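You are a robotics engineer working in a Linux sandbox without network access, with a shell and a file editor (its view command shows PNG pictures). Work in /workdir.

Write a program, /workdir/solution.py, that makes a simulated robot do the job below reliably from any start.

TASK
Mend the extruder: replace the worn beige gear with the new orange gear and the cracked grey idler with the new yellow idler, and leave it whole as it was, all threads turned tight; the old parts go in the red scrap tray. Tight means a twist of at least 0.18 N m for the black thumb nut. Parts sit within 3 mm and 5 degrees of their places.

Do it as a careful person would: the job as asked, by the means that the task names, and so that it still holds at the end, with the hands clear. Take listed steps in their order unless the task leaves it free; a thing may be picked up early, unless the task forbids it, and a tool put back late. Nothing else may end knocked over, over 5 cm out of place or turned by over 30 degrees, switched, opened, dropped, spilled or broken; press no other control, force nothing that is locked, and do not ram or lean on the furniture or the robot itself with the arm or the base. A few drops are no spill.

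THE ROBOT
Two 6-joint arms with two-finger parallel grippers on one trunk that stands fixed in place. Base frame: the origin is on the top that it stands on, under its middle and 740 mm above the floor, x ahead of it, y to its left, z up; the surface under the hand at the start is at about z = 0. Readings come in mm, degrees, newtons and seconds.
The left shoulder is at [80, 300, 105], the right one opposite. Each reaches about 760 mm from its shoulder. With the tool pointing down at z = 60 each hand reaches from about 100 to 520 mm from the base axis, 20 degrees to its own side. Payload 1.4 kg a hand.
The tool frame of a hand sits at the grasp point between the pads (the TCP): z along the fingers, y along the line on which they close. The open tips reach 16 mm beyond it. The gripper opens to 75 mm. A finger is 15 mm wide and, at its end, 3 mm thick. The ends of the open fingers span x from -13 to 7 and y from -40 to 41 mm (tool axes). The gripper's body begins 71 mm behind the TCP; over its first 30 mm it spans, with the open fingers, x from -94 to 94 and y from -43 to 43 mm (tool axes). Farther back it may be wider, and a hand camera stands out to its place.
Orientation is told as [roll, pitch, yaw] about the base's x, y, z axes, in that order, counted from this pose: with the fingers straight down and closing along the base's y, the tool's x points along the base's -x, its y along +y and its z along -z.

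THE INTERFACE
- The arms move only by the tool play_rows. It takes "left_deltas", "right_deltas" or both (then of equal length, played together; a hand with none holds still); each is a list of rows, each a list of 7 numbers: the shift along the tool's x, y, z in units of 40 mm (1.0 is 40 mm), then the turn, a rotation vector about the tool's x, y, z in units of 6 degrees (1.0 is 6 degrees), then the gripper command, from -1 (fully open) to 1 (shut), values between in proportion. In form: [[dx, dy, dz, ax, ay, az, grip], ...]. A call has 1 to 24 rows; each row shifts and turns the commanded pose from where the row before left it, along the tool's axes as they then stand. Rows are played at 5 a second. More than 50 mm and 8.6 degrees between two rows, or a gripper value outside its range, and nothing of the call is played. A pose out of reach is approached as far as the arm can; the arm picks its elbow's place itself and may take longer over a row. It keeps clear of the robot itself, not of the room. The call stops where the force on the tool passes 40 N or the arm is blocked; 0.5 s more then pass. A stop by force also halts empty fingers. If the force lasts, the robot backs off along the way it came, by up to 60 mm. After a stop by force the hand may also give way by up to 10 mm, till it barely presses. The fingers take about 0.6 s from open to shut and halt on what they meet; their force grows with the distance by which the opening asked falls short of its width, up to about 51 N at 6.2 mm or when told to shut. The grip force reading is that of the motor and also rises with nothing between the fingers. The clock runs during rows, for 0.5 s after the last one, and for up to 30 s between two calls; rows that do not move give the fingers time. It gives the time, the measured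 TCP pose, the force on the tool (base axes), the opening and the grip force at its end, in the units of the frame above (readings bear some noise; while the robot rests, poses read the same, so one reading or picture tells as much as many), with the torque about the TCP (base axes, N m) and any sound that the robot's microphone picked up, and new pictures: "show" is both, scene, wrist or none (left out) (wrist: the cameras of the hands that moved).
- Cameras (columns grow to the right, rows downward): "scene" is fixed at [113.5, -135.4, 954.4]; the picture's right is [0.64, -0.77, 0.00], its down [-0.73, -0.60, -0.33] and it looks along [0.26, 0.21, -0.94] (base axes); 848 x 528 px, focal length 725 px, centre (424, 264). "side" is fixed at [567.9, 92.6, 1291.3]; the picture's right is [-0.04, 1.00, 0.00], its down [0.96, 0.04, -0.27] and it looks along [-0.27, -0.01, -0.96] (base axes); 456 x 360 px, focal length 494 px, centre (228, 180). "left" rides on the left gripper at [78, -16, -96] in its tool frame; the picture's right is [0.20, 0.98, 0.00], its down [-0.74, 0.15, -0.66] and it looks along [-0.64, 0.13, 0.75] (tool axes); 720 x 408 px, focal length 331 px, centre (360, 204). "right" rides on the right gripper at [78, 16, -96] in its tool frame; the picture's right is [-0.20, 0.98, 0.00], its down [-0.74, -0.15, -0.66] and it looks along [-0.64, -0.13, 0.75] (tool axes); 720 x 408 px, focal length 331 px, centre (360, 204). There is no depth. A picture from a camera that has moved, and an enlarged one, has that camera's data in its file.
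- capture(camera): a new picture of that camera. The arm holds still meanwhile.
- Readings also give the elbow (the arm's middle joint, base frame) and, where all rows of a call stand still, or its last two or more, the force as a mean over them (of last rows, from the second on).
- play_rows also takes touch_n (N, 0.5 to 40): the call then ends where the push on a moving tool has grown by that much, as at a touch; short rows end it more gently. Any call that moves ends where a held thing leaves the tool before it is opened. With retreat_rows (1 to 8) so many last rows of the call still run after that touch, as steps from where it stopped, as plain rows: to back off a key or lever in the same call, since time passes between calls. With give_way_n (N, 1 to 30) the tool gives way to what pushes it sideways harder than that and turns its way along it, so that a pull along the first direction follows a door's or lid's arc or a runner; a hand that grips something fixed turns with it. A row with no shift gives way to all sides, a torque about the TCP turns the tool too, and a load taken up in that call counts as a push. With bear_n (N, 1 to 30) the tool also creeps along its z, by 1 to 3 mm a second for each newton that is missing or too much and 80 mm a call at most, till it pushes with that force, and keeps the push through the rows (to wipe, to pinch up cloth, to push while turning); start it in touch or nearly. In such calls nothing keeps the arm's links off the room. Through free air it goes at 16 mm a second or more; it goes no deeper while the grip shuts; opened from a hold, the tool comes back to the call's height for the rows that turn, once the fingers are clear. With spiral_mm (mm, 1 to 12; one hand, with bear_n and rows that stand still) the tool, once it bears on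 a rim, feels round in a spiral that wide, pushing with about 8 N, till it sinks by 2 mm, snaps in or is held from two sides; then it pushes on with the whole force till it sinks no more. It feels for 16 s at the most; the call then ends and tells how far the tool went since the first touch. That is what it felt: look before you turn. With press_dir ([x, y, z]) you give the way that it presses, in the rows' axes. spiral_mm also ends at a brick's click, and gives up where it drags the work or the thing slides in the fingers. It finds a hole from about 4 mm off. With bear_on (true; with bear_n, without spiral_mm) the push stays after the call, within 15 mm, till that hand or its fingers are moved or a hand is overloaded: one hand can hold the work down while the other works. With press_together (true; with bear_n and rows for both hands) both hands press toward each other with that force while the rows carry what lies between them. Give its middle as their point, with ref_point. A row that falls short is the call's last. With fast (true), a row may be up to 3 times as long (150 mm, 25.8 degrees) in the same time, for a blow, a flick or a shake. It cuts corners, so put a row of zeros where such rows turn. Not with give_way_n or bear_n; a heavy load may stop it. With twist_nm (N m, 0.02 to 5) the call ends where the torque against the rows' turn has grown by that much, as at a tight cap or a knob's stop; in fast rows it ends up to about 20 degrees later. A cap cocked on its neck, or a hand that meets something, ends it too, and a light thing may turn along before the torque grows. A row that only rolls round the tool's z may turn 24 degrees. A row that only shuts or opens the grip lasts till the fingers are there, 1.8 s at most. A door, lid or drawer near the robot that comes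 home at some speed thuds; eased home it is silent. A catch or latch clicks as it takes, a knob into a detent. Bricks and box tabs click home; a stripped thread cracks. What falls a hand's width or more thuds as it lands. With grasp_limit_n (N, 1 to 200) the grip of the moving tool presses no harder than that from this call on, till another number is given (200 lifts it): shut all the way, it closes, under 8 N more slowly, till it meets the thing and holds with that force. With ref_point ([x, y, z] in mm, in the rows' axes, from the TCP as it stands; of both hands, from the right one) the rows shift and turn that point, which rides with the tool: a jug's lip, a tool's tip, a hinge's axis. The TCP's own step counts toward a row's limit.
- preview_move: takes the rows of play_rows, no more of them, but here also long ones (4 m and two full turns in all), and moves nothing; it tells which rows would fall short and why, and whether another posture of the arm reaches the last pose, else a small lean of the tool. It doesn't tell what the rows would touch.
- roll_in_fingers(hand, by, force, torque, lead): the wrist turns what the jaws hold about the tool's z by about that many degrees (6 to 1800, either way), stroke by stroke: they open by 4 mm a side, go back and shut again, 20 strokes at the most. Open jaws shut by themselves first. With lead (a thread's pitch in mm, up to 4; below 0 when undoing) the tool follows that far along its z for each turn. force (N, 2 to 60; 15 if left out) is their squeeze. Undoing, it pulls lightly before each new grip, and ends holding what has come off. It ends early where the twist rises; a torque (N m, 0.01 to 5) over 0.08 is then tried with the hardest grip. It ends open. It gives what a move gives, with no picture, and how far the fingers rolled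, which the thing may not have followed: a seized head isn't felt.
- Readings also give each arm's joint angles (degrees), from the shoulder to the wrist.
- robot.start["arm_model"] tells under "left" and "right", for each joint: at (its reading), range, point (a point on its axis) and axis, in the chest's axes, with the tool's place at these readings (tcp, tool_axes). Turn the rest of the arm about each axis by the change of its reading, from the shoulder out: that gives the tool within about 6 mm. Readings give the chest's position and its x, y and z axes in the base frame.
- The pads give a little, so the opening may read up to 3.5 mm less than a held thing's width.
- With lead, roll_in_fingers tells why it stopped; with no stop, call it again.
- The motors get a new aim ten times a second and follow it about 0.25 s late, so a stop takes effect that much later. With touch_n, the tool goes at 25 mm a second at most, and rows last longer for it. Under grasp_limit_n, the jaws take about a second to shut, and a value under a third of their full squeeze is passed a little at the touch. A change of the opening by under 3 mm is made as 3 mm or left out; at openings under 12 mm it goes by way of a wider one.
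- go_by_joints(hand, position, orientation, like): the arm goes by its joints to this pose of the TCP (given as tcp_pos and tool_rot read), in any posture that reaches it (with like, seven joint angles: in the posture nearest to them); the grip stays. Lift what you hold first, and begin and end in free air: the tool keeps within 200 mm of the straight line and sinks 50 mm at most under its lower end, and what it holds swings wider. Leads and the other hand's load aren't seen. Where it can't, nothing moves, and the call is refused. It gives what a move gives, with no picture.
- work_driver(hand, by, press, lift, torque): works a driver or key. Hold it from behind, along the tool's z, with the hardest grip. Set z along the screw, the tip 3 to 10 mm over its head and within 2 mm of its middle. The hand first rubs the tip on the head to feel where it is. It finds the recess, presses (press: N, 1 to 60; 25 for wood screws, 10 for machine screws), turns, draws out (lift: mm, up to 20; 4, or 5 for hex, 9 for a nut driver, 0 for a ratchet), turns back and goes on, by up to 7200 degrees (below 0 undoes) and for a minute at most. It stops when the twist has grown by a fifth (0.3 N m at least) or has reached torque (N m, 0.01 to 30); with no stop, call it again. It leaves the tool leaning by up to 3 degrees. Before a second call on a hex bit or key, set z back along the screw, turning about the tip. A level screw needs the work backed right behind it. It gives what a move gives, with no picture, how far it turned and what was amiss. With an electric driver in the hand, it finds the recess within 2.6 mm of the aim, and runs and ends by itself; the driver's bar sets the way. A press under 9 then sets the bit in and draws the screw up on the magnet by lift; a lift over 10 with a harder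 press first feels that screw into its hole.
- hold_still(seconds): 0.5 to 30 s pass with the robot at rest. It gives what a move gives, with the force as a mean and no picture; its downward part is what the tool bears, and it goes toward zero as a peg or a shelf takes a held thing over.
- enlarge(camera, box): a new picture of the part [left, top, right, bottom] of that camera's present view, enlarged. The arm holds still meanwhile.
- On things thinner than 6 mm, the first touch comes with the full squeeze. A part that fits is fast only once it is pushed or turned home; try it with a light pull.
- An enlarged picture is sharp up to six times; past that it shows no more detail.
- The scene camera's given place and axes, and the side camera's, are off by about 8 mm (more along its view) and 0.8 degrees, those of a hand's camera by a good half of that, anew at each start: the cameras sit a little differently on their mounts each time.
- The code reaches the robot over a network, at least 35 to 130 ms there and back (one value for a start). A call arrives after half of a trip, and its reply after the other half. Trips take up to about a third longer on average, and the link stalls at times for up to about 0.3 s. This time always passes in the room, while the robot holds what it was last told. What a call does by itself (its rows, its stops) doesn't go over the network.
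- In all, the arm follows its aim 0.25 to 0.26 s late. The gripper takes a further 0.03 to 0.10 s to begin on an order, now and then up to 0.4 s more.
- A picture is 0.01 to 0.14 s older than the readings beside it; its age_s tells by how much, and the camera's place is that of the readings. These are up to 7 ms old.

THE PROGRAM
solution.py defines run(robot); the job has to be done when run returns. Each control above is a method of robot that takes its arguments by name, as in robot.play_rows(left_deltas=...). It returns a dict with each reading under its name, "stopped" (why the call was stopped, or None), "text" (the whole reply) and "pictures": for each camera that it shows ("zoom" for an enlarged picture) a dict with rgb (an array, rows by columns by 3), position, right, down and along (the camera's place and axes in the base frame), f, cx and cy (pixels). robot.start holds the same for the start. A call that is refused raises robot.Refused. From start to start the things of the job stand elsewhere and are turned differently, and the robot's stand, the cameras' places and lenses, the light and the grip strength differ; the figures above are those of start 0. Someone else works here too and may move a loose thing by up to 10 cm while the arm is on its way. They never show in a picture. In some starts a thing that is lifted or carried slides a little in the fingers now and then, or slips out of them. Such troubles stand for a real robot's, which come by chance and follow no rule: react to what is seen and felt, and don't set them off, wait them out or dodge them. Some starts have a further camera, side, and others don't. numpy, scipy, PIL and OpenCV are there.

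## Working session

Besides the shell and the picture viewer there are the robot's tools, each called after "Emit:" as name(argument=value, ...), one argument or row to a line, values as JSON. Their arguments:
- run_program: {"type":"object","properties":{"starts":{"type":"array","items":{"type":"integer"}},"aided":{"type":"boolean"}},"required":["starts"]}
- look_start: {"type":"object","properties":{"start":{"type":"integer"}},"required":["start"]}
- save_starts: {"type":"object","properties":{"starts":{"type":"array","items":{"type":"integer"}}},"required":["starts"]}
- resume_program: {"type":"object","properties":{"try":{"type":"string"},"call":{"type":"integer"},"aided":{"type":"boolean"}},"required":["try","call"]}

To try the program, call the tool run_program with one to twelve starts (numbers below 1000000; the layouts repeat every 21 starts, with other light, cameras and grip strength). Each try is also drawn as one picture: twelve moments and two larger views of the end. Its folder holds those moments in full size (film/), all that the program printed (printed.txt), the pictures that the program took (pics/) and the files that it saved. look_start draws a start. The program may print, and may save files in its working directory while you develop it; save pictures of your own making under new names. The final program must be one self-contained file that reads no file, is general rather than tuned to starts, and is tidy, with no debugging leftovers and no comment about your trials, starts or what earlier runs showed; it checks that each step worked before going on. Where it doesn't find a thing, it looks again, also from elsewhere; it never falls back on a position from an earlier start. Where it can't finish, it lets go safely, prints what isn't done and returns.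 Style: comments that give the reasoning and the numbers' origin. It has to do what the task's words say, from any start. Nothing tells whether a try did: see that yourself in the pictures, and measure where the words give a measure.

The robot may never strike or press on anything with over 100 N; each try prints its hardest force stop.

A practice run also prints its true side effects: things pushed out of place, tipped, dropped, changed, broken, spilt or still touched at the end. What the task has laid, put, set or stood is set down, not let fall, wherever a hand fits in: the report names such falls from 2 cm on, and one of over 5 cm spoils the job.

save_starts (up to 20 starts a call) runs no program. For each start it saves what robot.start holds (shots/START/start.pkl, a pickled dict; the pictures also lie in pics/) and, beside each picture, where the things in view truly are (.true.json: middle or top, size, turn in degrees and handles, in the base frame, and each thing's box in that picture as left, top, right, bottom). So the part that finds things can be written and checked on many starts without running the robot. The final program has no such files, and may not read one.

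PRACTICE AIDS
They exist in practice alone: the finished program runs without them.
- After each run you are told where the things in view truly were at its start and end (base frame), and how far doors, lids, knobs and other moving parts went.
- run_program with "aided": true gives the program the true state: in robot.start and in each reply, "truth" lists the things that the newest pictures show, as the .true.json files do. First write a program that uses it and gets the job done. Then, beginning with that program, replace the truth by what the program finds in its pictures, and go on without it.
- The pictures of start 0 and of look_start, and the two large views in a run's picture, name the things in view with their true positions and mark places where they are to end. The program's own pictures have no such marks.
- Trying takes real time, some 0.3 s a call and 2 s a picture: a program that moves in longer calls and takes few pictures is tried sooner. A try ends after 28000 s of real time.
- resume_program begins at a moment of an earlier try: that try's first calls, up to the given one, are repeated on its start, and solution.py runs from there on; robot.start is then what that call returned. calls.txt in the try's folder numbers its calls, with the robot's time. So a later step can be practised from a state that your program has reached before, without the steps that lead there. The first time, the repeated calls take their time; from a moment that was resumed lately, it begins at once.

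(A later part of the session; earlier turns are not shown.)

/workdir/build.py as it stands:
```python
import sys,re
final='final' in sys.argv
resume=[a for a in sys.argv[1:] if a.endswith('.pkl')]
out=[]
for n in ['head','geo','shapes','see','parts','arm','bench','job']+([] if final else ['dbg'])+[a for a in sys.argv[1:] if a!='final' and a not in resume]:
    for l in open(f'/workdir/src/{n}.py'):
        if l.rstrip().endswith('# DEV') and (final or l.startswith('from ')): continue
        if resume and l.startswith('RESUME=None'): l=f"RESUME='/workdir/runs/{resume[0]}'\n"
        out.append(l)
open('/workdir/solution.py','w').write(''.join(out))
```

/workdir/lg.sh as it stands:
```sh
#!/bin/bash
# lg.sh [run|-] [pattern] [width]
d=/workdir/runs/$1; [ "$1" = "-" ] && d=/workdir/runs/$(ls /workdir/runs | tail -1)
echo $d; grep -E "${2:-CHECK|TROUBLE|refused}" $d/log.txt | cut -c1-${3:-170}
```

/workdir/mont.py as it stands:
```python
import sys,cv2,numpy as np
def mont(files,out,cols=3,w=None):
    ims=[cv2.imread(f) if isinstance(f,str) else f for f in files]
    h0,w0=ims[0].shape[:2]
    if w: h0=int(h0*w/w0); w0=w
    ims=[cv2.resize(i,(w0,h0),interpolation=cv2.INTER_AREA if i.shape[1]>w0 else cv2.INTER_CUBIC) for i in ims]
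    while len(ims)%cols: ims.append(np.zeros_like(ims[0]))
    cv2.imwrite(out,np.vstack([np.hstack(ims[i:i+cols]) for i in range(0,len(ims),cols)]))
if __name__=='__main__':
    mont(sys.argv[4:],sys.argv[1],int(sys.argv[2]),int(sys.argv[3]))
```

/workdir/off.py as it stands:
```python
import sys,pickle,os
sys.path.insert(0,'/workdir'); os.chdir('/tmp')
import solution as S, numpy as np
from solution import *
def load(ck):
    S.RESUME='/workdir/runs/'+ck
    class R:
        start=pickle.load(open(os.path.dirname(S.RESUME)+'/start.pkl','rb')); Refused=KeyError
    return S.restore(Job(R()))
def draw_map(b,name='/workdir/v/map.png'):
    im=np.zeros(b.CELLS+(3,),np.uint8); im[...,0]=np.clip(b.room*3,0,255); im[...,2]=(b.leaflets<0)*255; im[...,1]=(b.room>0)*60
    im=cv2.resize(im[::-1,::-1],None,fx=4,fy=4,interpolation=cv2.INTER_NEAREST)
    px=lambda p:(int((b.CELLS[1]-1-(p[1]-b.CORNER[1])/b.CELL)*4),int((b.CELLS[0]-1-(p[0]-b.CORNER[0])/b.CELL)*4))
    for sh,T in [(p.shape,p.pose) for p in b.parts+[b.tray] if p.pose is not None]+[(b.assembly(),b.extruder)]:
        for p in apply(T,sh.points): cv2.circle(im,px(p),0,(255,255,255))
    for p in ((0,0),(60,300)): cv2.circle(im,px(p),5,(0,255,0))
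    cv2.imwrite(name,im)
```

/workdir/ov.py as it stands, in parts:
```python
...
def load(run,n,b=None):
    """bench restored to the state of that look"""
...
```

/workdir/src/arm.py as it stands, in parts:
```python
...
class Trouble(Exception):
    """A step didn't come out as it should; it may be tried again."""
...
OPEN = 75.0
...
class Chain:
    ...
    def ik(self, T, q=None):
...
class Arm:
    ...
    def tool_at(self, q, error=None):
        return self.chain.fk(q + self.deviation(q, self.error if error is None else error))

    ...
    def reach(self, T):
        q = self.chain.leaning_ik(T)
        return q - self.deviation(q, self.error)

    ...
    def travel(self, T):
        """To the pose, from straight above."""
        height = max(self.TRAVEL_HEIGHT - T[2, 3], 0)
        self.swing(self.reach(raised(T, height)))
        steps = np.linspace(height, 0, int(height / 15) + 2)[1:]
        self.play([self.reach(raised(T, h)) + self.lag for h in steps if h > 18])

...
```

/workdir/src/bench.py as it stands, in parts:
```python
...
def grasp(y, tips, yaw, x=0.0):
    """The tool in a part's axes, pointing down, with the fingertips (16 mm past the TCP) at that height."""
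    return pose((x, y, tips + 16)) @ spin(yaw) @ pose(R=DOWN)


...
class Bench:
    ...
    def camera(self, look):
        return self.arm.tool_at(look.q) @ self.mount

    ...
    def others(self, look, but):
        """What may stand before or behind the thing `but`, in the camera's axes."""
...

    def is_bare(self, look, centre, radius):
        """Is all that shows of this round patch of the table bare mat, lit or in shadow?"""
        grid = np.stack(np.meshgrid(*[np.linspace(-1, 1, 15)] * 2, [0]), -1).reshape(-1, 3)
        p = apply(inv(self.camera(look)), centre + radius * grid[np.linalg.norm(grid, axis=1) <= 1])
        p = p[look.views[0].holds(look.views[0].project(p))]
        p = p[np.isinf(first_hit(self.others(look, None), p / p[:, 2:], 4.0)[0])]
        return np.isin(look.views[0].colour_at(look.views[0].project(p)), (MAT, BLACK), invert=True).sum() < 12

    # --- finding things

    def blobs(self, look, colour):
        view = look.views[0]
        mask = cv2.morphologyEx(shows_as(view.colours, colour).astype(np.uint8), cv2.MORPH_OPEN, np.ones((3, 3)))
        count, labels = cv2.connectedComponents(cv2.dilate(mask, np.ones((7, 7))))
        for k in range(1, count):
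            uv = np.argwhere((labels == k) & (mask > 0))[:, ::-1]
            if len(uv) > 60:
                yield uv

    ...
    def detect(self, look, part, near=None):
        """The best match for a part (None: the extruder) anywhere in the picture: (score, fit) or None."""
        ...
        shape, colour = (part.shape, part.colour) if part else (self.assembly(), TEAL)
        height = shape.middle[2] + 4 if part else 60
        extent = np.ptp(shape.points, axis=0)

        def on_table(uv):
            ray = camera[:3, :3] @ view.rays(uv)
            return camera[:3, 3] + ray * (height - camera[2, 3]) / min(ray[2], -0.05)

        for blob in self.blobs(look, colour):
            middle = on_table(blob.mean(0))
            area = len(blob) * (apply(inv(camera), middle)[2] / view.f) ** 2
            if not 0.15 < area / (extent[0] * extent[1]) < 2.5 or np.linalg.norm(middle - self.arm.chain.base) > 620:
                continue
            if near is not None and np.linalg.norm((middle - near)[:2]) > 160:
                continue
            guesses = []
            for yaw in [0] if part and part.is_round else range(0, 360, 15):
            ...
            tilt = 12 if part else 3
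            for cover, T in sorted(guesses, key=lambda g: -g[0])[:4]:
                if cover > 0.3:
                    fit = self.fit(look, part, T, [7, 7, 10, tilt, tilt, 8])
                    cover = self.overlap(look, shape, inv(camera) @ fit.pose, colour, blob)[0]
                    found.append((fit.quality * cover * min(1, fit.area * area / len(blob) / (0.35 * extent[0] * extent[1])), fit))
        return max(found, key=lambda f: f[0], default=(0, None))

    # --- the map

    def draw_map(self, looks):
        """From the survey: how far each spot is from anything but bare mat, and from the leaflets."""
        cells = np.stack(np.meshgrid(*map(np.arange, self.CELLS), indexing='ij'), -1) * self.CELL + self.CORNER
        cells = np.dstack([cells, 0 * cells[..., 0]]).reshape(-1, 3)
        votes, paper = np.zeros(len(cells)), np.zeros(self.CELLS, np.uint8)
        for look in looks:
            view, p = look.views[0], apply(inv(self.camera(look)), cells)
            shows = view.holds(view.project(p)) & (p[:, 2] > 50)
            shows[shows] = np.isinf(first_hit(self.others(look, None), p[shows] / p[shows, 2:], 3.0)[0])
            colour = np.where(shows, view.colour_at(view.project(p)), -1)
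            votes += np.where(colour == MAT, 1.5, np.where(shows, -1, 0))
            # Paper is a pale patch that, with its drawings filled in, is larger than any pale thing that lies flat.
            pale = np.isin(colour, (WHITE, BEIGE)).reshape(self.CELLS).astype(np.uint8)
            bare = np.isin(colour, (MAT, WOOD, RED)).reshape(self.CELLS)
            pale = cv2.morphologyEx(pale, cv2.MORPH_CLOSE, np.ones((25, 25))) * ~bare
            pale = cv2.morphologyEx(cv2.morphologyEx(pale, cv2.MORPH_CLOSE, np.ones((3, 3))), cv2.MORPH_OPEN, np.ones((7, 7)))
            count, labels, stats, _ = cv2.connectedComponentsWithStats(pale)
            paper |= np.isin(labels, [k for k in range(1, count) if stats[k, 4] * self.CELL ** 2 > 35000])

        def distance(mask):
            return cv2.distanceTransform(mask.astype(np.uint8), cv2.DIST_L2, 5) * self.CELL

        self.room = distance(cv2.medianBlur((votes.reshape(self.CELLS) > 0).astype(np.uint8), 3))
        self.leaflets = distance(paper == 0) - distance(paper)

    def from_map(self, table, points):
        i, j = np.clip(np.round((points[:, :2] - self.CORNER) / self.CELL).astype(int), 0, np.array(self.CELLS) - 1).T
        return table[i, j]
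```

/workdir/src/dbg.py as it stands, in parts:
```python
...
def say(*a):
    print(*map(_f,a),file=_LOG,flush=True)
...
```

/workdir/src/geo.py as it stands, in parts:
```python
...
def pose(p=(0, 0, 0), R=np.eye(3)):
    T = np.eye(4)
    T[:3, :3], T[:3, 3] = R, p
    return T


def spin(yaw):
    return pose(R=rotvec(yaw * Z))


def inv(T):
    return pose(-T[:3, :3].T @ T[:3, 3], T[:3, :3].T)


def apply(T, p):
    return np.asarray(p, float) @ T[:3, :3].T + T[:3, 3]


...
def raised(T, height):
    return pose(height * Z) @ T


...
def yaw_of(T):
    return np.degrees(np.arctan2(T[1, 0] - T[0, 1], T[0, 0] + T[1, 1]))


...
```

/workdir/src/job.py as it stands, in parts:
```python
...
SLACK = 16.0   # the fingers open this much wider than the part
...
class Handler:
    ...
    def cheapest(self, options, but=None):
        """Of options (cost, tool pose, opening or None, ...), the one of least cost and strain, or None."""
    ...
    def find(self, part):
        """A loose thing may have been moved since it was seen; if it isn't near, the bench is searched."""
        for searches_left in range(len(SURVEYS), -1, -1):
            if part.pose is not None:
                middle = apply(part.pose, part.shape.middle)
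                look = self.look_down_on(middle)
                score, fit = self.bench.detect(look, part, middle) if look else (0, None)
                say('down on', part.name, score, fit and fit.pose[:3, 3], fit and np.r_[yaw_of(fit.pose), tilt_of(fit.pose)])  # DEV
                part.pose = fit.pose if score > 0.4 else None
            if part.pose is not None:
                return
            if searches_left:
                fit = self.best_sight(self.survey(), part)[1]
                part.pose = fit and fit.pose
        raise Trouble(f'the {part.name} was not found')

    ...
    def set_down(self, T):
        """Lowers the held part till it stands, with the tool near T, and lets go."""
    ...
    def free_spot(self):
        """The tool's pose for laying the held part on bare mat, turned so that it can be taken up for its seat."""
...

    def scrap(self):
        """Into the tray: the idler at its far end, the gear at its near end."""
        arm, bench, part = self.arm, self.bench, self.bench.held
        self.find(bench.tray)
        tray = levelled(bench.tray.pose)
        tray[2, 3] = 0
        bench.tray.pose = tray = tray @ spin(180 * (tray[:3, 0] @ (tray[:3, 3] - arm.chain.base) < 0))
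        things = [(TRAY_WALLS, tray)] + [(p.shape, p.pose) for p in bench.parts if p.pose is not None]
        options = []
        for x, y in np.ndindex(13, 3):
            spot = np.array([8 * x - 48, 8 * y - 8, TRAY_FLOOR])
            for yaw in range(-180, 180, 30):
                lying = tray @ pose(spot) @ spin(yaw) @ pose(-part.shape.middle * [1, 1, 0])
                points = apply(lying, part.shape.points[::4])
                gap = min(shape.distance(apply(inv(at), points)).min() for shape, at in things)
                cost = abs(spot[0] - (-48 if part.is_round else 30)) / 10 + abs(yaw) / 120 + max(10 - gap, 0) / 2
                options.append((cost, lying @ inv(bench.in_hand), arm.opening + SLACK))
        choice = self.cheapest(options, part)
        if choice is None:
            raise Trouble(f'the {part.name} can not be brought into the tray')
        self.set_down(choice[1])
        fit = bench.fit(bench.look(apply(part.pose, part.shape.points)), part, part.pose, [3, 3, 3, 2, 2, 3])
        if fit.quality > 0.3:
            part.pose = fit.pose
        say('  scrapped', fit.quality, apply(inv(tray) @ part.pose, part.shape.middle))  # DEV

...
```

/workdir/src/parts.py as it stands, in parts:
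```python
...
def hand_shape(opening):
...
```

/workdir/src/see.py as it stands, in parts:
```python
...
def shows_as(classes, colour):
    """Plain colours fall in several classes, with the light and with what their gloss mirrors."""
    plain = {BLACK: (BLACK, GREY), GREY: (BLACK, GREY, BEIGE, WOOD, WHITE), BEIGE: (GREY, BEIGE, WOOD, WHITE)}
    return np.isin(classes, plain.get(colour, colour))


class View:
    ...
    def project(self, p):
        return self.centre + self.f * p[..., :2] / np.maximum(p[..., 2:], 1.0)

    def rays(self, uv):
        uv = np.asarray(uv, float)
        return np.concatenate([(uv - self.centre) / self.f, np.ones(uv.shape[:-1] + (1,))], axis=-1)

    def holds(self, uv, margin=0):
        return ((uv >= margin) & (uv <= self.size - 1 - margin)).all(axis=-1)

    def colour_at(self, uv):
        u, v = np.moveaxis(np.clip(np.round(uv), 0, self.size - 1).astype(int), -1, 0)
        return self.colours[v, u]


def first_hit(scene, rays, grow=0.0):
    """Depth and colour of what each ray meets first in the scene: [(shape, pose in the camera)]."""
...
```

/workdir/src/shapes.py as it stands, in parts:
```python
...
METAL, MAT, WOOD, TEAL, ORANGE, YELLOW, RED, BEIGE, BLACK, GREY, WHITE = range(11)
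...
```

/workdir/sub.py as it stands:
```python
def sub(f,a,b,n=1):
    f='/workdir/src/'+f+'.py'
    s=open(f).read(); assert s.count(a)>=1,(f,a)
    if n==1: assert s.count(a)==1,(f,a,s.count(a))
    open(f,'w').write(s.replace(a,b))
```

```bash
cd /workdir && grep -E "LOOK|sight|down on|TROUBLE|CHECK|scrapped|aside|seated|width" runs/027_start10/log.txt | sed -n 14,75p | cut -c1-150; python3 ov.py 027_start18 68 -p -w; cp v/m1.png v/m2.png
```

```text
sight new idler 0.80 [410.62 160.59   0.86] [157.4    8.96]
CHECKPOINT call 36 t 58.30 stack ['old gear', 'old idler', 'cover', 'thumb nut'] held None real 47.39
LOOK 11 t 68.30 tcp [271.64 126.64 131.76]
  seated thumb nut [-0.03  0.03  0.    0.69 -0.37  0.  ]
LOOK 12 t 219.30 tcp [270.02 125.98 145.56]
CHECKPOINT call 116 t 219.30 stack ['old gear', 'old idler', 'cover'] held thumb nut real 194.97
aside thumb nut 1.47 [170.  50.   0.]
LOOK 13 t 230.10 tcp [170.24  55.75 152.58]
CHECKPOINT call 127 t 241.50 stack ['old gear', 'old idler', 'cover'] held None real 222.63
LOOK 14 t 251.70 tcp [272.44 135.17 123.25]
  seated cover [-0.05  0.05  0.26 -0.08  0.02 -0.06]
  width 26.90
LOOK 15 t 263.10 tcp [269.59 134.79 156.44]
CHECKPOINT call 142 t 263.10 stack ['old gear', 'old idler'] held cover real 238.62
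aside cover 4.71 [380. 310.   0.]
LOOK 16 t 267.90 tcp [374.43 329.3  154.39]
CHECKPOINT call 153 t 280.70 stack ['old gear', 'old idler'] held None real 253.20
LOOK 17 t 291.80 tcp [273.67 154.54 110.65]
  seated old idler [ 0.04  0.07  0.13  0.01 -0.1   0.09]
  width 65.30
LOOK 18 t 305.20 tcp [269.76 156.07 158.4 ]
CHECKPOINT call 169 t 305.20 stack ['old gear'] held old idler real 269.97
LOOK 19 t 318.60 tcp [446.26 782.09 129.46]
down on scrap tray 0 None None
LOOK 20 t 327.00 tcp [ 49.51 561.46 243.17]
LOOK 21 t 329.50 tcp [179.86 529.45 240.69]
LOOK 22 t 332.00 tcp [278.39 437.2  240.53]
LOOK 23 t 334.60 tcp [318.07 310.44 240.35]
TROUBLE it slipped out of the fingers
CHECKPOINT call 187 t 336.70 stack ['old gear'] held old idler real 300.74
LOOK 24 t 347.30 tcp [271.04 124.2  111.2 ]
  seated old gear [-0.01 -0.14 -0.16 -0.09  0.14 -5.32]
  width 18.70
LOOK 25 t 361.60 tcp [269.63 126.16 156.7 ]
CHECKPOINT call 203 t 361.60 stack [] held old gear real 317.43
LOOK 26 t 366.60 tcp [169.16 171.1  212.34]
LOOK 27 t 369.10 tcp [216.84 244.93 211.3 ]
LOOK 28 t 371.60 tcp [222.7  332.35 210.02]
LOOK 29 t 374.10 tcp [183.57 411.08 210.29]
LOOK 30 t 376.70 tcp [114.02 458.81 210.09]
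LOOK 31 t 379.20 tcp [ 27.63 465.87 211.9 ]
sight scrap tray 0.82 [405.38 762.19  10.79] [-138.61   12.33]
LOOK 32 t 389.80 tcp [402.13 758.94 127.46]
down on scrap tray 0 None None
LOOK 33 t 398.30 tcp [ 39.97 506.9  228.65]
LOOK 34 t 400.80 tcp [144.02 485.79 227.37]
LOOK 35 t 403.40 tcp [222.21 421.61 226.71]
LOOK 36 t 405.90 tcp [261.91 320.76 227.41]
LOOK 37 t 408.40 tcp [245.67 215.11 228.86]
LOOK 38 t 410.90 tcp [179.61 131.5  230.79]
sight scrap tray 0.71 [435.64 772.8    9.83] [41.86  9.47]
LOOK 39 t 426.00 tcp [434.05 768.36 141.55]
down on scrap tray 0 None None
LOOK 40 t 433.60 tcp [ 50.67 561.04 243.56]
LOOK 41 t 436.20 tcp [178.86 529.05 241.09]
LOOK 42 t 438.70 tcp [275.21 440.5  240.5 ]
LOOK 43 t 441.20 tcp [316.87 311.1  240.23]
LOOK 44 t 443.80 tcp [289.02 179.56 241.6 ]
LOOK 45 t 446.30 tcp [198.52  82.06 241.4 ]
sight scrap tray 0.57 [289.24 -39.02  -0.05] [-3.04  7.08]
LOOK 46 t 457.70 tcp [291.86 -39.14 147.33]
down on scrap tray 0.77 [283.19 -34.83   5.39] [-0.76  3.68]
```

View /workdir/v/m2.png

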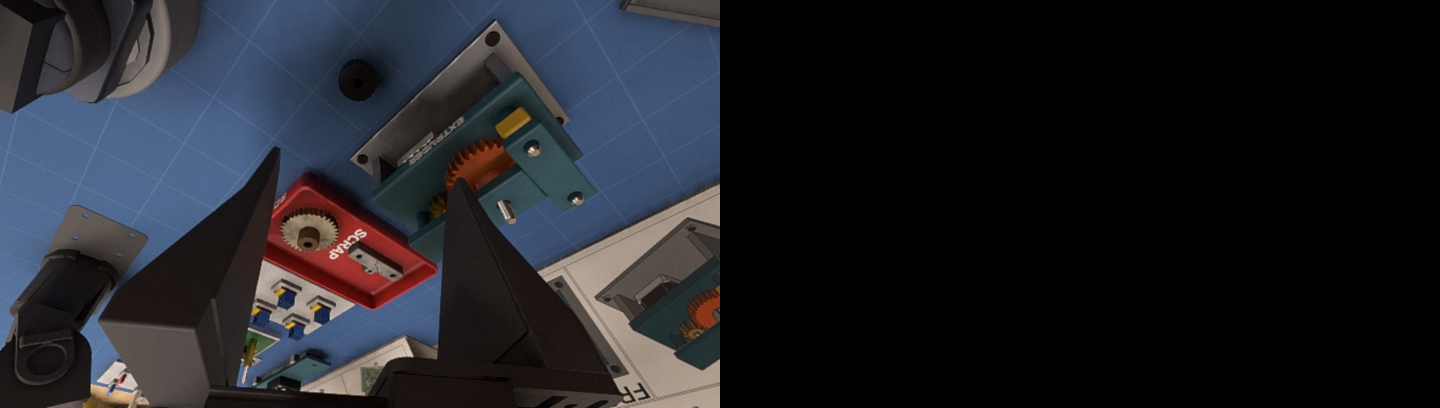

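```bash
cd /workdir && cat > cls.py <<'EOF'
from ov import *
PAL=np.array([(128,128,128),(200,80,0),(60,140,200),(160,160,0),(0,120,255),(0,255,255),(0,0,255),(170,220,240),(0,0,0),(128,128,128),(255,255,255),(110,30,30),(255,0,255)],np.uint8)
ims=[]
for a in sys.argv[1:]:
    if 'start' in a: run=a; continue
    b,l=load(run,int(a)); v=l.views[0]
    ims+=[v.rgb[:,:,::-1].astype(np.uint8),PAL[v.colours]]
mont(ims,'/workdir/v/m1.png',2,720)
EOF
python3 cls.py 027_start18 68 027_start10 31 32
```

```text
(no output)
```

View /workdir/v/m1.png

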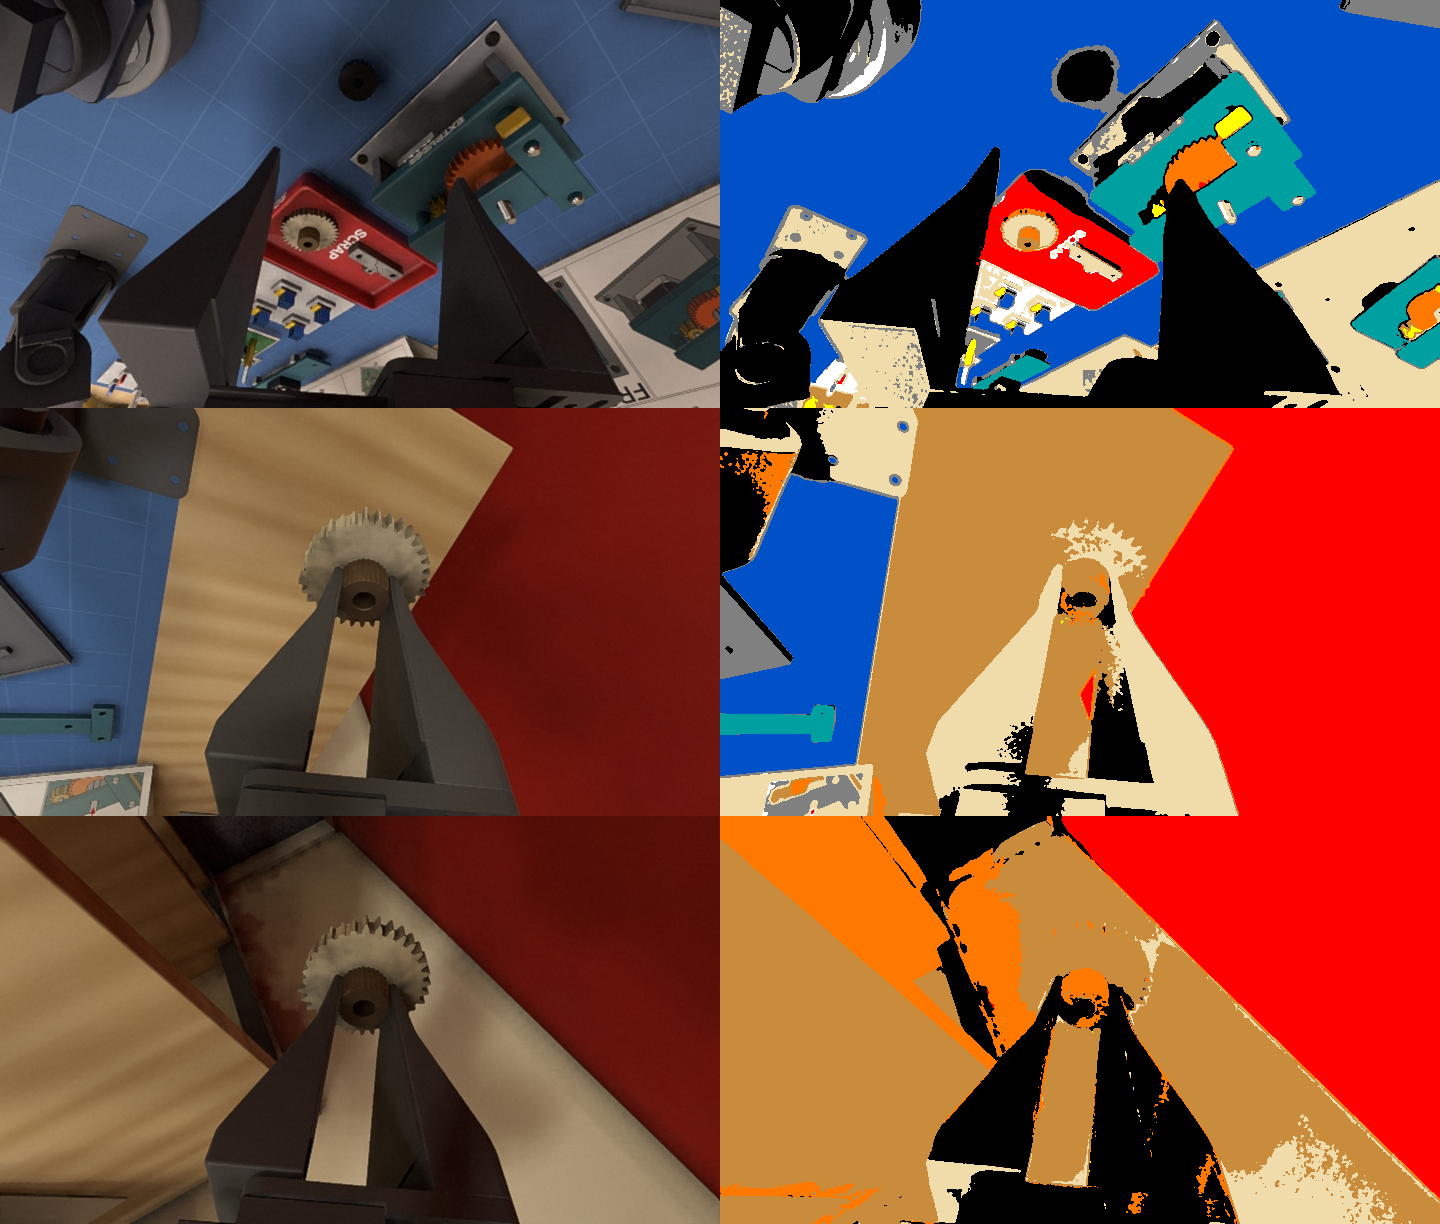

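```bash
cd /workdir && grep -E "LOOK|sight|down on|TROUBLE|CHECK|scrapped|aside|seated|width|in hand" runs/027_start11/log.txt | sed -n 24,62p | cut -c1-130; echo; grep -E "sight|down on|TROUBLE|CHECK|scrapped|aside|seated|width|in hand" runs/027_start10/log.txt | sed -n 32,48p | cut -c1-130; python3 ov.py 027_start11 15 16 027_start10 24 -p -w
```

```text
LOOK 14 t 252.90 tcp [270.96 140.9  123.78]
  seated cover [-0.02  0.05  0.22  0.01 -0.12 -0.  ]
  width 27.20
TROUBLE it slipped out of the fingers
CHECKPOINT call 139 t 264.10 stack ['old gear', 'old idler'] held cover real 242.43
LOOK 15 t 271.30 tcp [270.34 161.41 109.89]
  seated old idler [-0.07 -0.01  0.14 -0.54 -0.45  0.24]
  width 65.20
LOOK 16 t 283.60 tcp [268.95 160.81 157.15]
  in hand old idler 0.70 [-0.13  0.12 20.26] [ 0.58 -1.29  0.08]
CHECKPOINT call 153 t 283.60 stack ['old gear'] held old idler real 258.04
LOOK 17 t 290.50 tcp [284.26 -27.14 149.57]
down on scrap tray 0.78 [284.76 -28.91   5.45] [179.63   1.8 ]
LOOK 18 t 305.30 tcp [307.28 -30.25  38.46]
  scrapped 0.54 [23.26 -6.96 10.92]
CHECKPOINT call 169 t 305.30 stack ['old gear'] held None real 280.43
LOOK 19 t 317.10 tcp [271.58 130.46 109.11]
  seated old gear [-0.05 -0.12 -0.11 -0.16  0.23 -5.31]
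  width 19.00
LOOK 20 t 330.30 tcp [269.04 131.92 156.46]
  in hand old gear 0.68 [ 0.16  0.01 29.09] [ 0.37  0.22 -5.06]
CHECKPOINT call 184 t 330.30 stack [] held old gear real 296.59
LOOK 21 t 337.10 tcp [284.3  -29.02 147.93]
down on scrap tray 0.75 [282.01 -26.86   6.1 ] [-0.01  2.14]
LOOK 22 t 351.20 tcp [240.27 -14.24  43.45]
  scrapped 0.73 [-43.5    7.75  19.49]
CHECKPOINT call 199 t 351.20 stack [] held None real 315.72
LOOK 23 t 364.40 tcp [176.55 186.5  133.47]
down on new gear 0.66 [172.15 183.06   3.93] [-3.68  0.43]
LOOK 24 t 375.80 tcp [171.71 183.75  56.82]
  width 19.00
LOOK 25 t 387.60 tcp [172.06 185.22 154.99]
  in hand new gear 0.62 [-0.56 -0.   28.83] [0.05 1.09 0.1 ]
CHECKPOINT call 228 t 387.60 stack [] held new gear real 339.01
LOOK 26 t 398.20 tcp [269.98 131.37 136.35]
  in hand new gear 0.62 [-0.7  -0.02 28.95] [0.27 1.   0.14]
LOOK 27 t 418.90 tcp [269.57 135.57  96.21]
  seated new gear [-0.08 -0.08 -0.07 -0.11  0.08  0.2 ]
CHECKPOINT call 248 t 418.90 stack ['new gear'] held None real 366.01

sight scrap tray 0.57 [289.24 -39.02  -0.05] [-3.04  7.08]
down on scrap tray 0.77 [283.19 -34.83   5.39] [-0.76  3.68]
  scrapped 0.72 [-38.85  -2.09  19.11]
CHECKPOINT call 275 t 471.90 stack [] held None real 415.02
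down on old idler 0 None None
sight old idler 0.78 [377.5  225.78  -1.45] [85.51  0.48]
down on old idler 0.48 [374.47 225.05  -0.65] [84.47  1.84]
  width 15.00
  in hand old idler 0.86 [16.71 -0.27 19.95] [ -0.03   0.7  -91.01]
CHECKPOINT call 325 t 544.80 stack [] held old idler real 459.31
down on scrap tray 0.63 [281.71 -34.98   3.1 ] [-179.77    1.9 ]
  scrapped 0.91 [39.93  9.35 11.93]
CHECKPOINT call 346 t 569.90 stack [] held None real 480.32
down on new gear 0.68 [134.15 125.01  -4.26] [-2.78  4.12]
  width 18.70
  in hand new gear 0.57 [ 0.4  -0.1  28.81] [-0.09 -1.04  0.23]
CHECKPOINT call 374 t 606.30 stack [] held new gear real 503.10
```

View /workdir/v/m1.png

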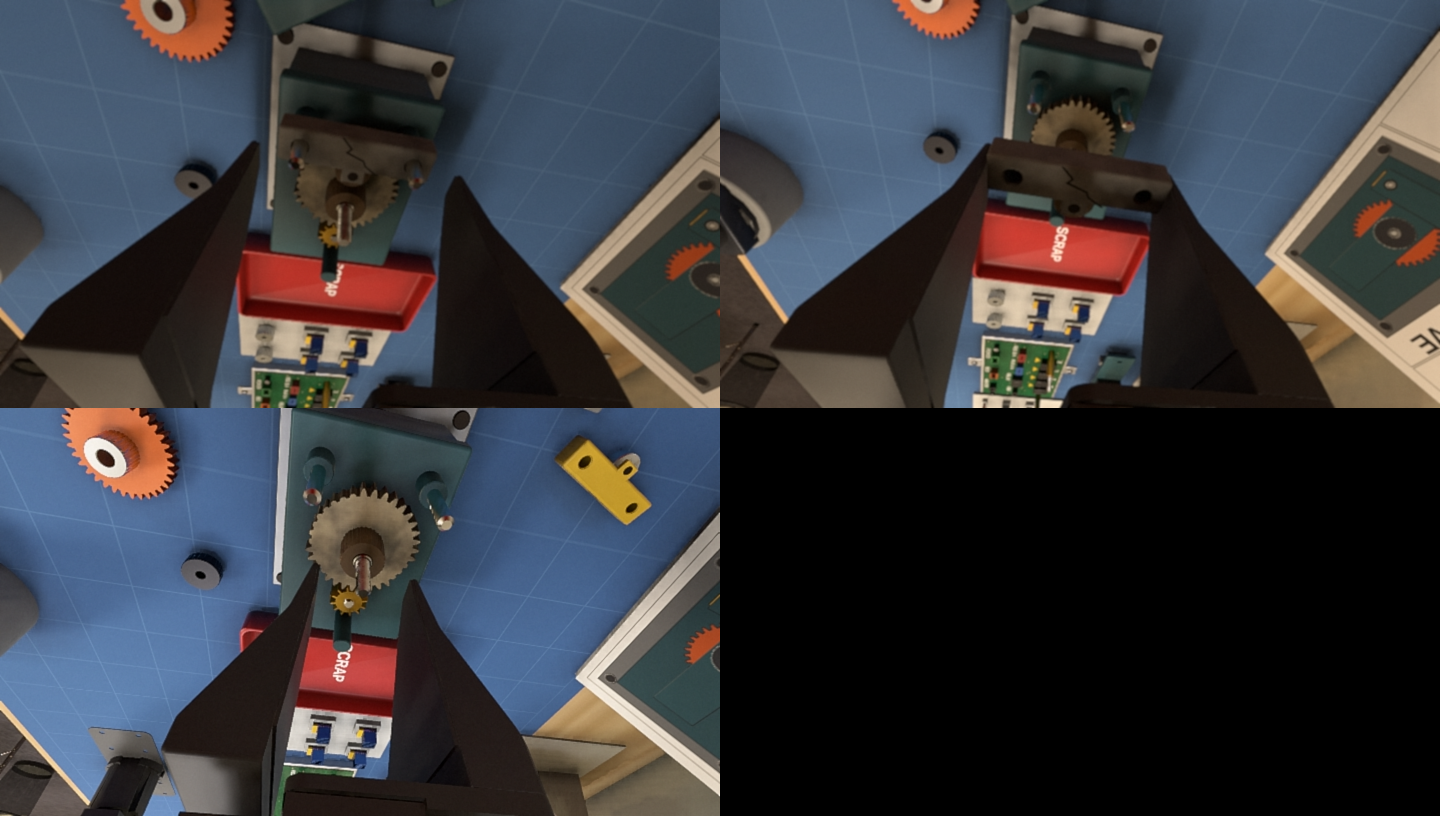

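```bash
cd /workdir && ./lg.sh 027_start16 "CHECK|aside" 120 | head -6; cat > /tmp/a.py <<'EOF'
import sys; sys.path.insert(0,'/workdir')
from off import *
import glob
j=load('027_start14/ck234.pkl'); a=j.arm; b=j.bench
spot=b.new_gear.pose[:3,3]; print(spot)
for yaw in range(0,360,30):
    T=pose(spot*[1,1,0])@grasp(0,118,yaw)
    try: print(yaw,a.reach(T))
    except Trouble: print(yaw,'fail',a.chain.ik(T))
ck=sorted(glob.glob('/workdir/runs/027_start16/ck*'),key=lambda s:int(s.split('ck')[-1][:-4]))[3]
j=load(ck.split('runs/')[1]); draw_map(j.bench)
EOF
python3 /tmp/a.py; python3 -c "
import cv2,numpy as np
a=cv2.imread('/workdir/v/map.png'); b=cv2.imread('/workdir/shots/16/pics/'+sorted(f for f in __import__('os').listdir('/workdir/shots/16/pics') if 'scene' in f and f.endswith('png'))[0])
b=cv2.resize(b,(int(b.shape[1]*600/b.shape[0]),600)); a=cv2.resize(a,(800,600)); cv2.imwrite('/workdir/v/m1.png',np.hstack([a,b]))"
```

```text
/workdir/runs/027_start16
CHECKPOINT call 36 t 58.70 stack ['old gear', 'old idler', 'cover', 'thumb nut'] held None real 46.80
CHECKPOINT call 130 t 256.40 stack ['old gear', 'old idler', 'cover'] held thumb nut real 218.03
aside thumb nut 2.22 [340. 150.   0.]
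aside thumb nut 2.22 [340. 150.   0.]
aside thumb nut 3.37 [390. 170.   0.]
[150.62 225.82  -9.99]
0 [ 28.92 -25.94 122.94  81.08  88.39  25.93]
30 [ 22.14 -29.29 124.65  82.75  88.39  49.15]
60 [ 15.57 -37.58 128.29  83.8   86.78  72.64]
90 [  5.04 -51.76 134.37  84.02  80.55  92.86]
120 [  71.4   -90.25  147.02   84.03  109.17 -178.69]
150 [ 15.09 -83.65 145.09  83.23  74.4  166.33]
180 fail [  57.88  -41.34  128.76   92.59   90.   -122.12]
210 [ 65.39 -41.36 129.88  84.28  91.02 -87.72]
240 [ 58.62 -30.94 125.42  83.65  88.39 -64.37]
270 [ 52.57 -27.01 123.51  81.6   88.39 -40.42]
300 [ 44.97 -24.73 122.28  80.53  88.39 -18.02]
330 [ 36.83 -24.36 122.07  80.37  88.39   3.84]
```

View /workdir/v/m1.png

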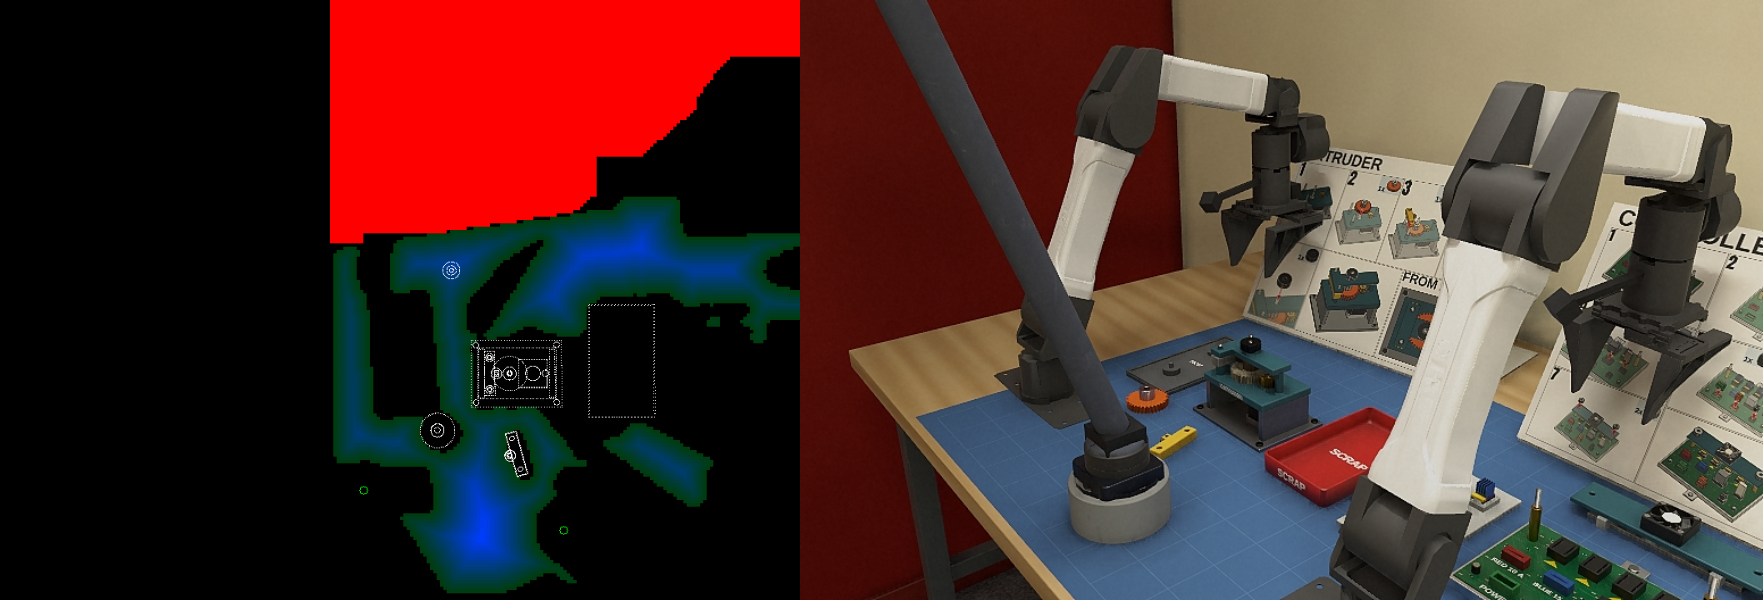

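```bash
cd /workdir && python3 - <<'EOF'
from sub import sub
sub('see',"(MAT, (h > 201) & (h < 228) & (s > 0.28) & (v > 0.7)),","(MAT, (h > 201) & (h < 228) & (s > np.where(v > 0.7, 0.28, 0.36)) & (v > 0.4)),")
sub('arm','''        trials = [(np.inf, height * Z) for height in (100, 25, -3)]
''','''        trials = [(np.inf, shift) for shift in ((150 - T[2, 3]) * Z, -25 * T[:3, 2], -3 * Z)]
''')
sub('arm','''        ends = [self.reach(pose(shift) @ T) for _, shift in trials]
''','''        try:
            ends = [self.reach(pose(shift) @ T) for _, shift in trials]
        except Trouble:
            return np.inf
''')
sub('geo','import re\n','import re\nfrom contextlib import suppress\n')
sub('job','''            q = arm.reach(pose(spot * [1, 1, 0]) @ grasp(0, 130 if arm.holding else 118, yaw))
            q[3] = min(q[3], arm.chain.high[3] - 4)
            options.append((abs(q[5] - arm.aim[5]) / 90, arm.tool_at(q), OPEN))
''','''            with suppress(Trouble):
                q = arm.reach(pose(spot * [1, 1, 0]) @ grasp(0, 130 if arm.holding else 118, yaw))
                q[3] = min(q[3], arm.chain.high[3] - 4)
                options.append((abs(q[5] - arm.aim[5]) / 90, arm.tool_at(q), OPEN))
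''')
sub('bench','''        self.room = self.leaflets = None
''','''        self.votes = np.zeros(self.CELLS)   # for each cell: how surely it is bare mat
        self.room = self.leaflets = self.off_mat = None
''')
sub('bench','''        self.room = distance(cv2.medianBlur((votes.reshape(self.CELLS) > 0).astype(np.uint8), 3))
''','''        self.votes = np.where(votes.reshape(self.CELLS) == 0, self.votes, votes.reshape(self.CELLS))
        bare = cv2.medianBlur((self.votes > 0).astype(np.uint8), 3)
        self.room = distance(bare)
        self.off_mat = distance(cv2.fillConvexPoly(0 * bare, cv2.convexHull(cv2.findNonZero(bare)), 1) == 0)
''')
sub('bench','''        """From the survey: how far each spot is from anything but bare mat, and from the leaflets."""''','''        """From a survey: how far each spot is from anything but bare mat, from the leaflets, and outside the mat."""''')
sub('bench','''        i, j = np.clip(np.round((points[:, :2] - self.CORNER) / self.CELL).astype(int), 0, np.array(self.CELLS) - 1).T
        return table[i, j]
''','''        cells = np.clip(np.round((points[..., :2] - self.CORNER) / self.CELL).astype(int), 0, np.array(self.CELLS) - 1)
        return table[cells[..., 0], cells[..., 1]]
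''')
sub('bench','''            if near is not None and np.linalg.norm((middle - near)[:2]) > 160:
                continue
''','''            if near is not None and np.linalg.norm((middle - near)[:2]) > 160:
                continue
            if part and self.from_map(self.off_mat, middle) > 70:   # the floor and the walls may have any colour
                continue
''')
EOF
sed -n '/def free_spot/,/def lay_aside/p' src/job.py | head -5; grep -B3 "not bare" runs/027_start16/log.txt | grep LOOK; grep -c "not bare" runs/027_start*/log.txt runs/024_start*/log.txt | grep -v ":0"
```

```text
    def free_spot(self):
        """The tool's pose for laying the held part on bare mat, turned so that it can be taken up for its seat."""
        arm, bench, part = self.arm, self.bench, self.bench.held
        cells = np.argwhere(bench.room[::2, ::2] > part.radius + 12) * 2
        spots = np.c_[cells * bench.CELL + bench.CORNER, np.zeros(len(cells))]
LOOK 13 t 265.60 tcp [335.95 150.09 155.06]
LOOK 20 t 293.60 tcp [335.35 153.85 154.57]
runs/027_start16/log.txt:2
```

```bash
cd /workdir && python3 - <<'EOF'
from sub import sub
import re
s=open('src/job.py').read()
a=s.index('    def free_spot(self):'); b=s.index('    def scrap(self):')
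s=s[:a]+'''    def free_spot(self):
        """The tool's pose for laying the held part on bare mat, turned so that it can be taken up for its seat."""
        arm, bench, part = self.arm, self.bench, self.bench.held
        room = bench.room
        for other in bench.parts:
            if other.pose is not None:
                away = (bench.cells - apply(other.pose, other.shape.middle))[..., :2]
                room = np.minimum(room, np.linalg.norm(away, axis=-1) - other.radius)
        spots = bench.cells[::3, ::3][room[::3, ::3] > 10]
        # Best are spots near the extruder and at the arm's middle reach.
        costs = (np.linalg.norm(spots - bench.extruder[:3, 3], axis=1) / 100
                 + np.abs(np.linalg.norm(spots - arm.chain.base, axis=1) - 260) / 60)
        # The part needs room, and so does what there is of the hand under 30 mm.
        hand = apply(inv(bench.in_hand), hand_shape(arm.opening + SLACK).points)
        outline = np.r_[part.shape.points[::3], hand[hand[:, 2] < 30][::3]]
        options = []
        for yaw in range(-180, 180, 30):
            lying = spin(yaw_of(bench.extruder) + yaw) @ pose(-part.shape.middle * [1, 1, 0])
            spare = bench.from_map(room, spots[:, None] + apply(lying, outline)).min(axis=1)
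            options += [(cost + abs(yaw) / 90 + max(30 - gap, 0) / 6, pose(spot) @ lying @ inv(bench.in_hand), arm.opening + SLACK)
                        for spot, cost, gap in zip(spots, costs, spare) if gap > 6]
        choice = self.cheapest(options, part)
        if choice is None:
            raise Trouble(f'there is no room to lay the {part.name} down')
        say('aside', part.name, choice[0], (choice[1] @ bench.in_hand)[:3, 3], yaw_of(choice[1] @ bench.in_hand), len(options))  # DEV
        return choice[1]

    def lay_aside(self):
        arm, bench = self.arm, self.bench
        for _ in range(3):
            T = self.free_spot()
            arm.travel(raised(T, arm.TRAVEL_HEIGHT - T[2, 3]))
            look = bench.look()
            if bench.is_bare(look, apply(T @ bench.in_hand, bench.held.shape.points)):
                break
            say('  not bare')  # DEV
            bench.draw_map([look])   # something was put there meanwhile
        self.set_down(T)

'''+s[b:]
open('src/job.py','w').write(s)
s=open('src/bench.py').read()
a=s.index('    def is_bare('); b=s.index('    # --- finding things')
s=s[:a]+'''    def is_bare(self, look, points):
        """Is all that shows of the table under these points, and 4 mm round them, bare mat?"""
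        view, p = look.views[0], np.concatenate([points * [1, 1, 0] + 4 * way for way in (X, Y, -X, -Y)])
        p = apply(inv(self.camera(look)), p)
        p = p[view.holds(view.project(p))]
        p = p[np.isinf(first_hit(self.others(look, None), p / p[:, 2:], 4.0)[0])]
        return (view.colour_at(view.project(p)) != MAT).sum() <= 0.02 * len(p)

'''+s[b:]
open('src/bench.py','w').write(s)
sub('bench','''        self.votes = np.zeros(self.CELLS)   # for each cell: how surely it is bare mat
''','''        self.cells = np.dstack([*np.indices(self.CELLS) * self.CELL + self.CORNER[:, None, None], np.zeros(self.CELLS)])
        self.votes, self.paper = np.zeros(self.CELLS), np.zeros(self.CELLS, bool)   # for bare mat; under a leaflet
''')
sub('bench','''        cells = np.stack(np.meshgrid(*map(np.arange, self.CELLS), indexing='ij'), -1) * self.CELL + self.CORNER
        cells = np.dstack([cells, 0 * cells[..., 0]]).reshape(-1, 3)
        votes, paper = np.zeros(len(cells)), np.zeros(self.CELLS, np.uint8)
''','''        votes = np.zeros(self.CELLS)
''')
sub('bench','''apply(inv(self.camera(look)), cells)
            shows = view.holds(view.project(p)) & (p[:, 2] > 50)
''','''apply(inv(self.camera(look)), self.cells)
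            shows = view.holds(view.project(p)) & (p[..., 2] > 50)
''')
sub('bench','''p[shows] / p[shows, 2:], 3.0)''','''p[shows] / p[shows][:, 2:], 3.0)''')
sub('bench','''            pale = np.isin(colour, (WHITE, BEIGE)).reshape(self.CELLS).astype(np.uint8)
            bare = np.isin(colour, (MAT, WOOD, RED)).reshape(self.CELLS)
''','''            pale, bare = np.isin(colour, (WHITE, BEIGE)).astype(np.uint8), np.isin(colour, (MAT, WOOD, RED))
''')
sub('bench','            paper |= np.isin','            self.paper |= np.isin')
sub('bench','np.where(votes.reshape(self.CELLS) == 0, self.votes, votes.reshape(self.CELLS))','np.where(votes == 0, self.votes, votes)')
sub('bench','distance(paper == 0) - distance(paper)','distance(~self.paper) - distance(self.paper)')
# detection: known things are masked out, and the last known place is tried first
sub('bench','''    def blobs(self, look, colour):
        view = look.views[0]
        mask = cv2.morphologyEx(shows_as(view.colours, colour).astype(np.uint8), cv2.MORPH_OPEN, np.ones((3, 3)))
''','''    def blobs(self, look, colour, known):
        """The patches of a colour, but for what the known things cover."""
        view = look.views[0]
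        mask = shows_as(view.colours, colour).astype(np.uint8)
        coarse = cv2.dilate(mask, np.ones((5, 5)))[1::3, 1::3]
        coarse[coarse > 0] = np.isinf(first_hit(known, view.rays(np.argwhere(coarse)[:, ::-1] * 3 + 1), 2.5)[0])
        mask = cv2.morphologyEx(mask * np.kron(coarse, np.ones((3, 3), np.uint8)), cv2.MORPH_OPEN, np.ones((3, 3)))
''')
sub('bench','for blob in self.blobs(look, colour):','for blob in self.blobs(look, colour, self.others(look, part)):')
sub('job','''                score, fit = self.bench.detect(look, part, middle) if look else (0, None)
''','''                score, fit = self.bench.detect_near(look, part) if look else (0, None)
''')
sub('bench','''    # --- the map
''','''    def detect_near(self, look, part):
        """The same for a part that was seen before: first at that very place, then round it."""
        fit = self.fit(look, part, part.pose, [4, 4, 5, 4, 4, 4])
        if fit.quality > 0.6 and fit.match > 0.8 and fit.samples > 50:
            return fit.quality, fit
        return self.detect(look, part, apply(part.pose, part.shape.middle))

    # --- the map
''')
EOF
python3 build.py; cat t2.py | head -50
```

```text
from dev import *
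import bench as B, arm as A
from bench import *
from mont import mont
import time
for m in (A,B): m.say=lambda *a:None; m.shown=lambda *a:None
class R: pass
ims=[]
for s in map(int,sys.argv[1:]):
    st,L=pickle.load(open(f'runs/007_start{s}/log.pkl','rb')); r=R(); r.start=st
    tr={t['name']:t for _,_,x in L for t in x['truth']}
    arm=Arm(r); b=Bench(r,arm); t0=time.time()
    v0=View(st['pictures']['left'],b.mat); b.mat=v0.mat
    b.mount=inv(Fit([(v0,hand_shape(75),[])],inv(b.mount),[5,4,5,.25,.25,.25],b.mount[:3,3]).pose)
    looks=[Look(View(x['pictures']['left'],b.mat),q,0) for t,q,x in L]
    def rep(name,found,part=None):
        o=[]
        for sc,f in found:
            if f is None: o.append('-'); continue
            c=apply(f.pose,part.shape.middle if part else [0,0,94]); T=tr[name]
            o.append(f"{sc:.2f}/{f.quality:.2f}{(c-T.get('centre',T.get('top'))).round().astype(int)}y{(yaw_of(f.pose)-90*(part is None or part is b.tray)-T['yaw']+180)%360-180:.0f}t{tilt_of(f.pose):.0f}")
        print(s,name[:12],tr[name].get('tilt'),*o)
    found=[b.detect(l,None) for l in looks]; rep('black thumb nut',found)
    k=int(np.argmax([f[0] for f in found])); b.learn(looks[k],found[k][1])
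    for l in looks:
        if l is not looks[k]: b.see_extruder(l,(8,8,8,2,2,2))
    print('  err',arm.error,b.extruder[:3,3],yaw_of(b.extruder))
    for name,part in (('red scrap tray',b.tray),('orange gear',b.new_gear),('yellow idler',b.new_idler)):
        rep(name,[b.detect(l,part) for l in looks],part)
    b.draw_map(looks); print('  time',time.time()-t0)
    ims.append(np.dstack([np.clip(b.room*3,0,255),(b.room>0)*60,(b.leaflets<=0)*255]).astype(np.uint8)[::-1,::-1])
mont(ims,'v/m1.png',5,360)
```

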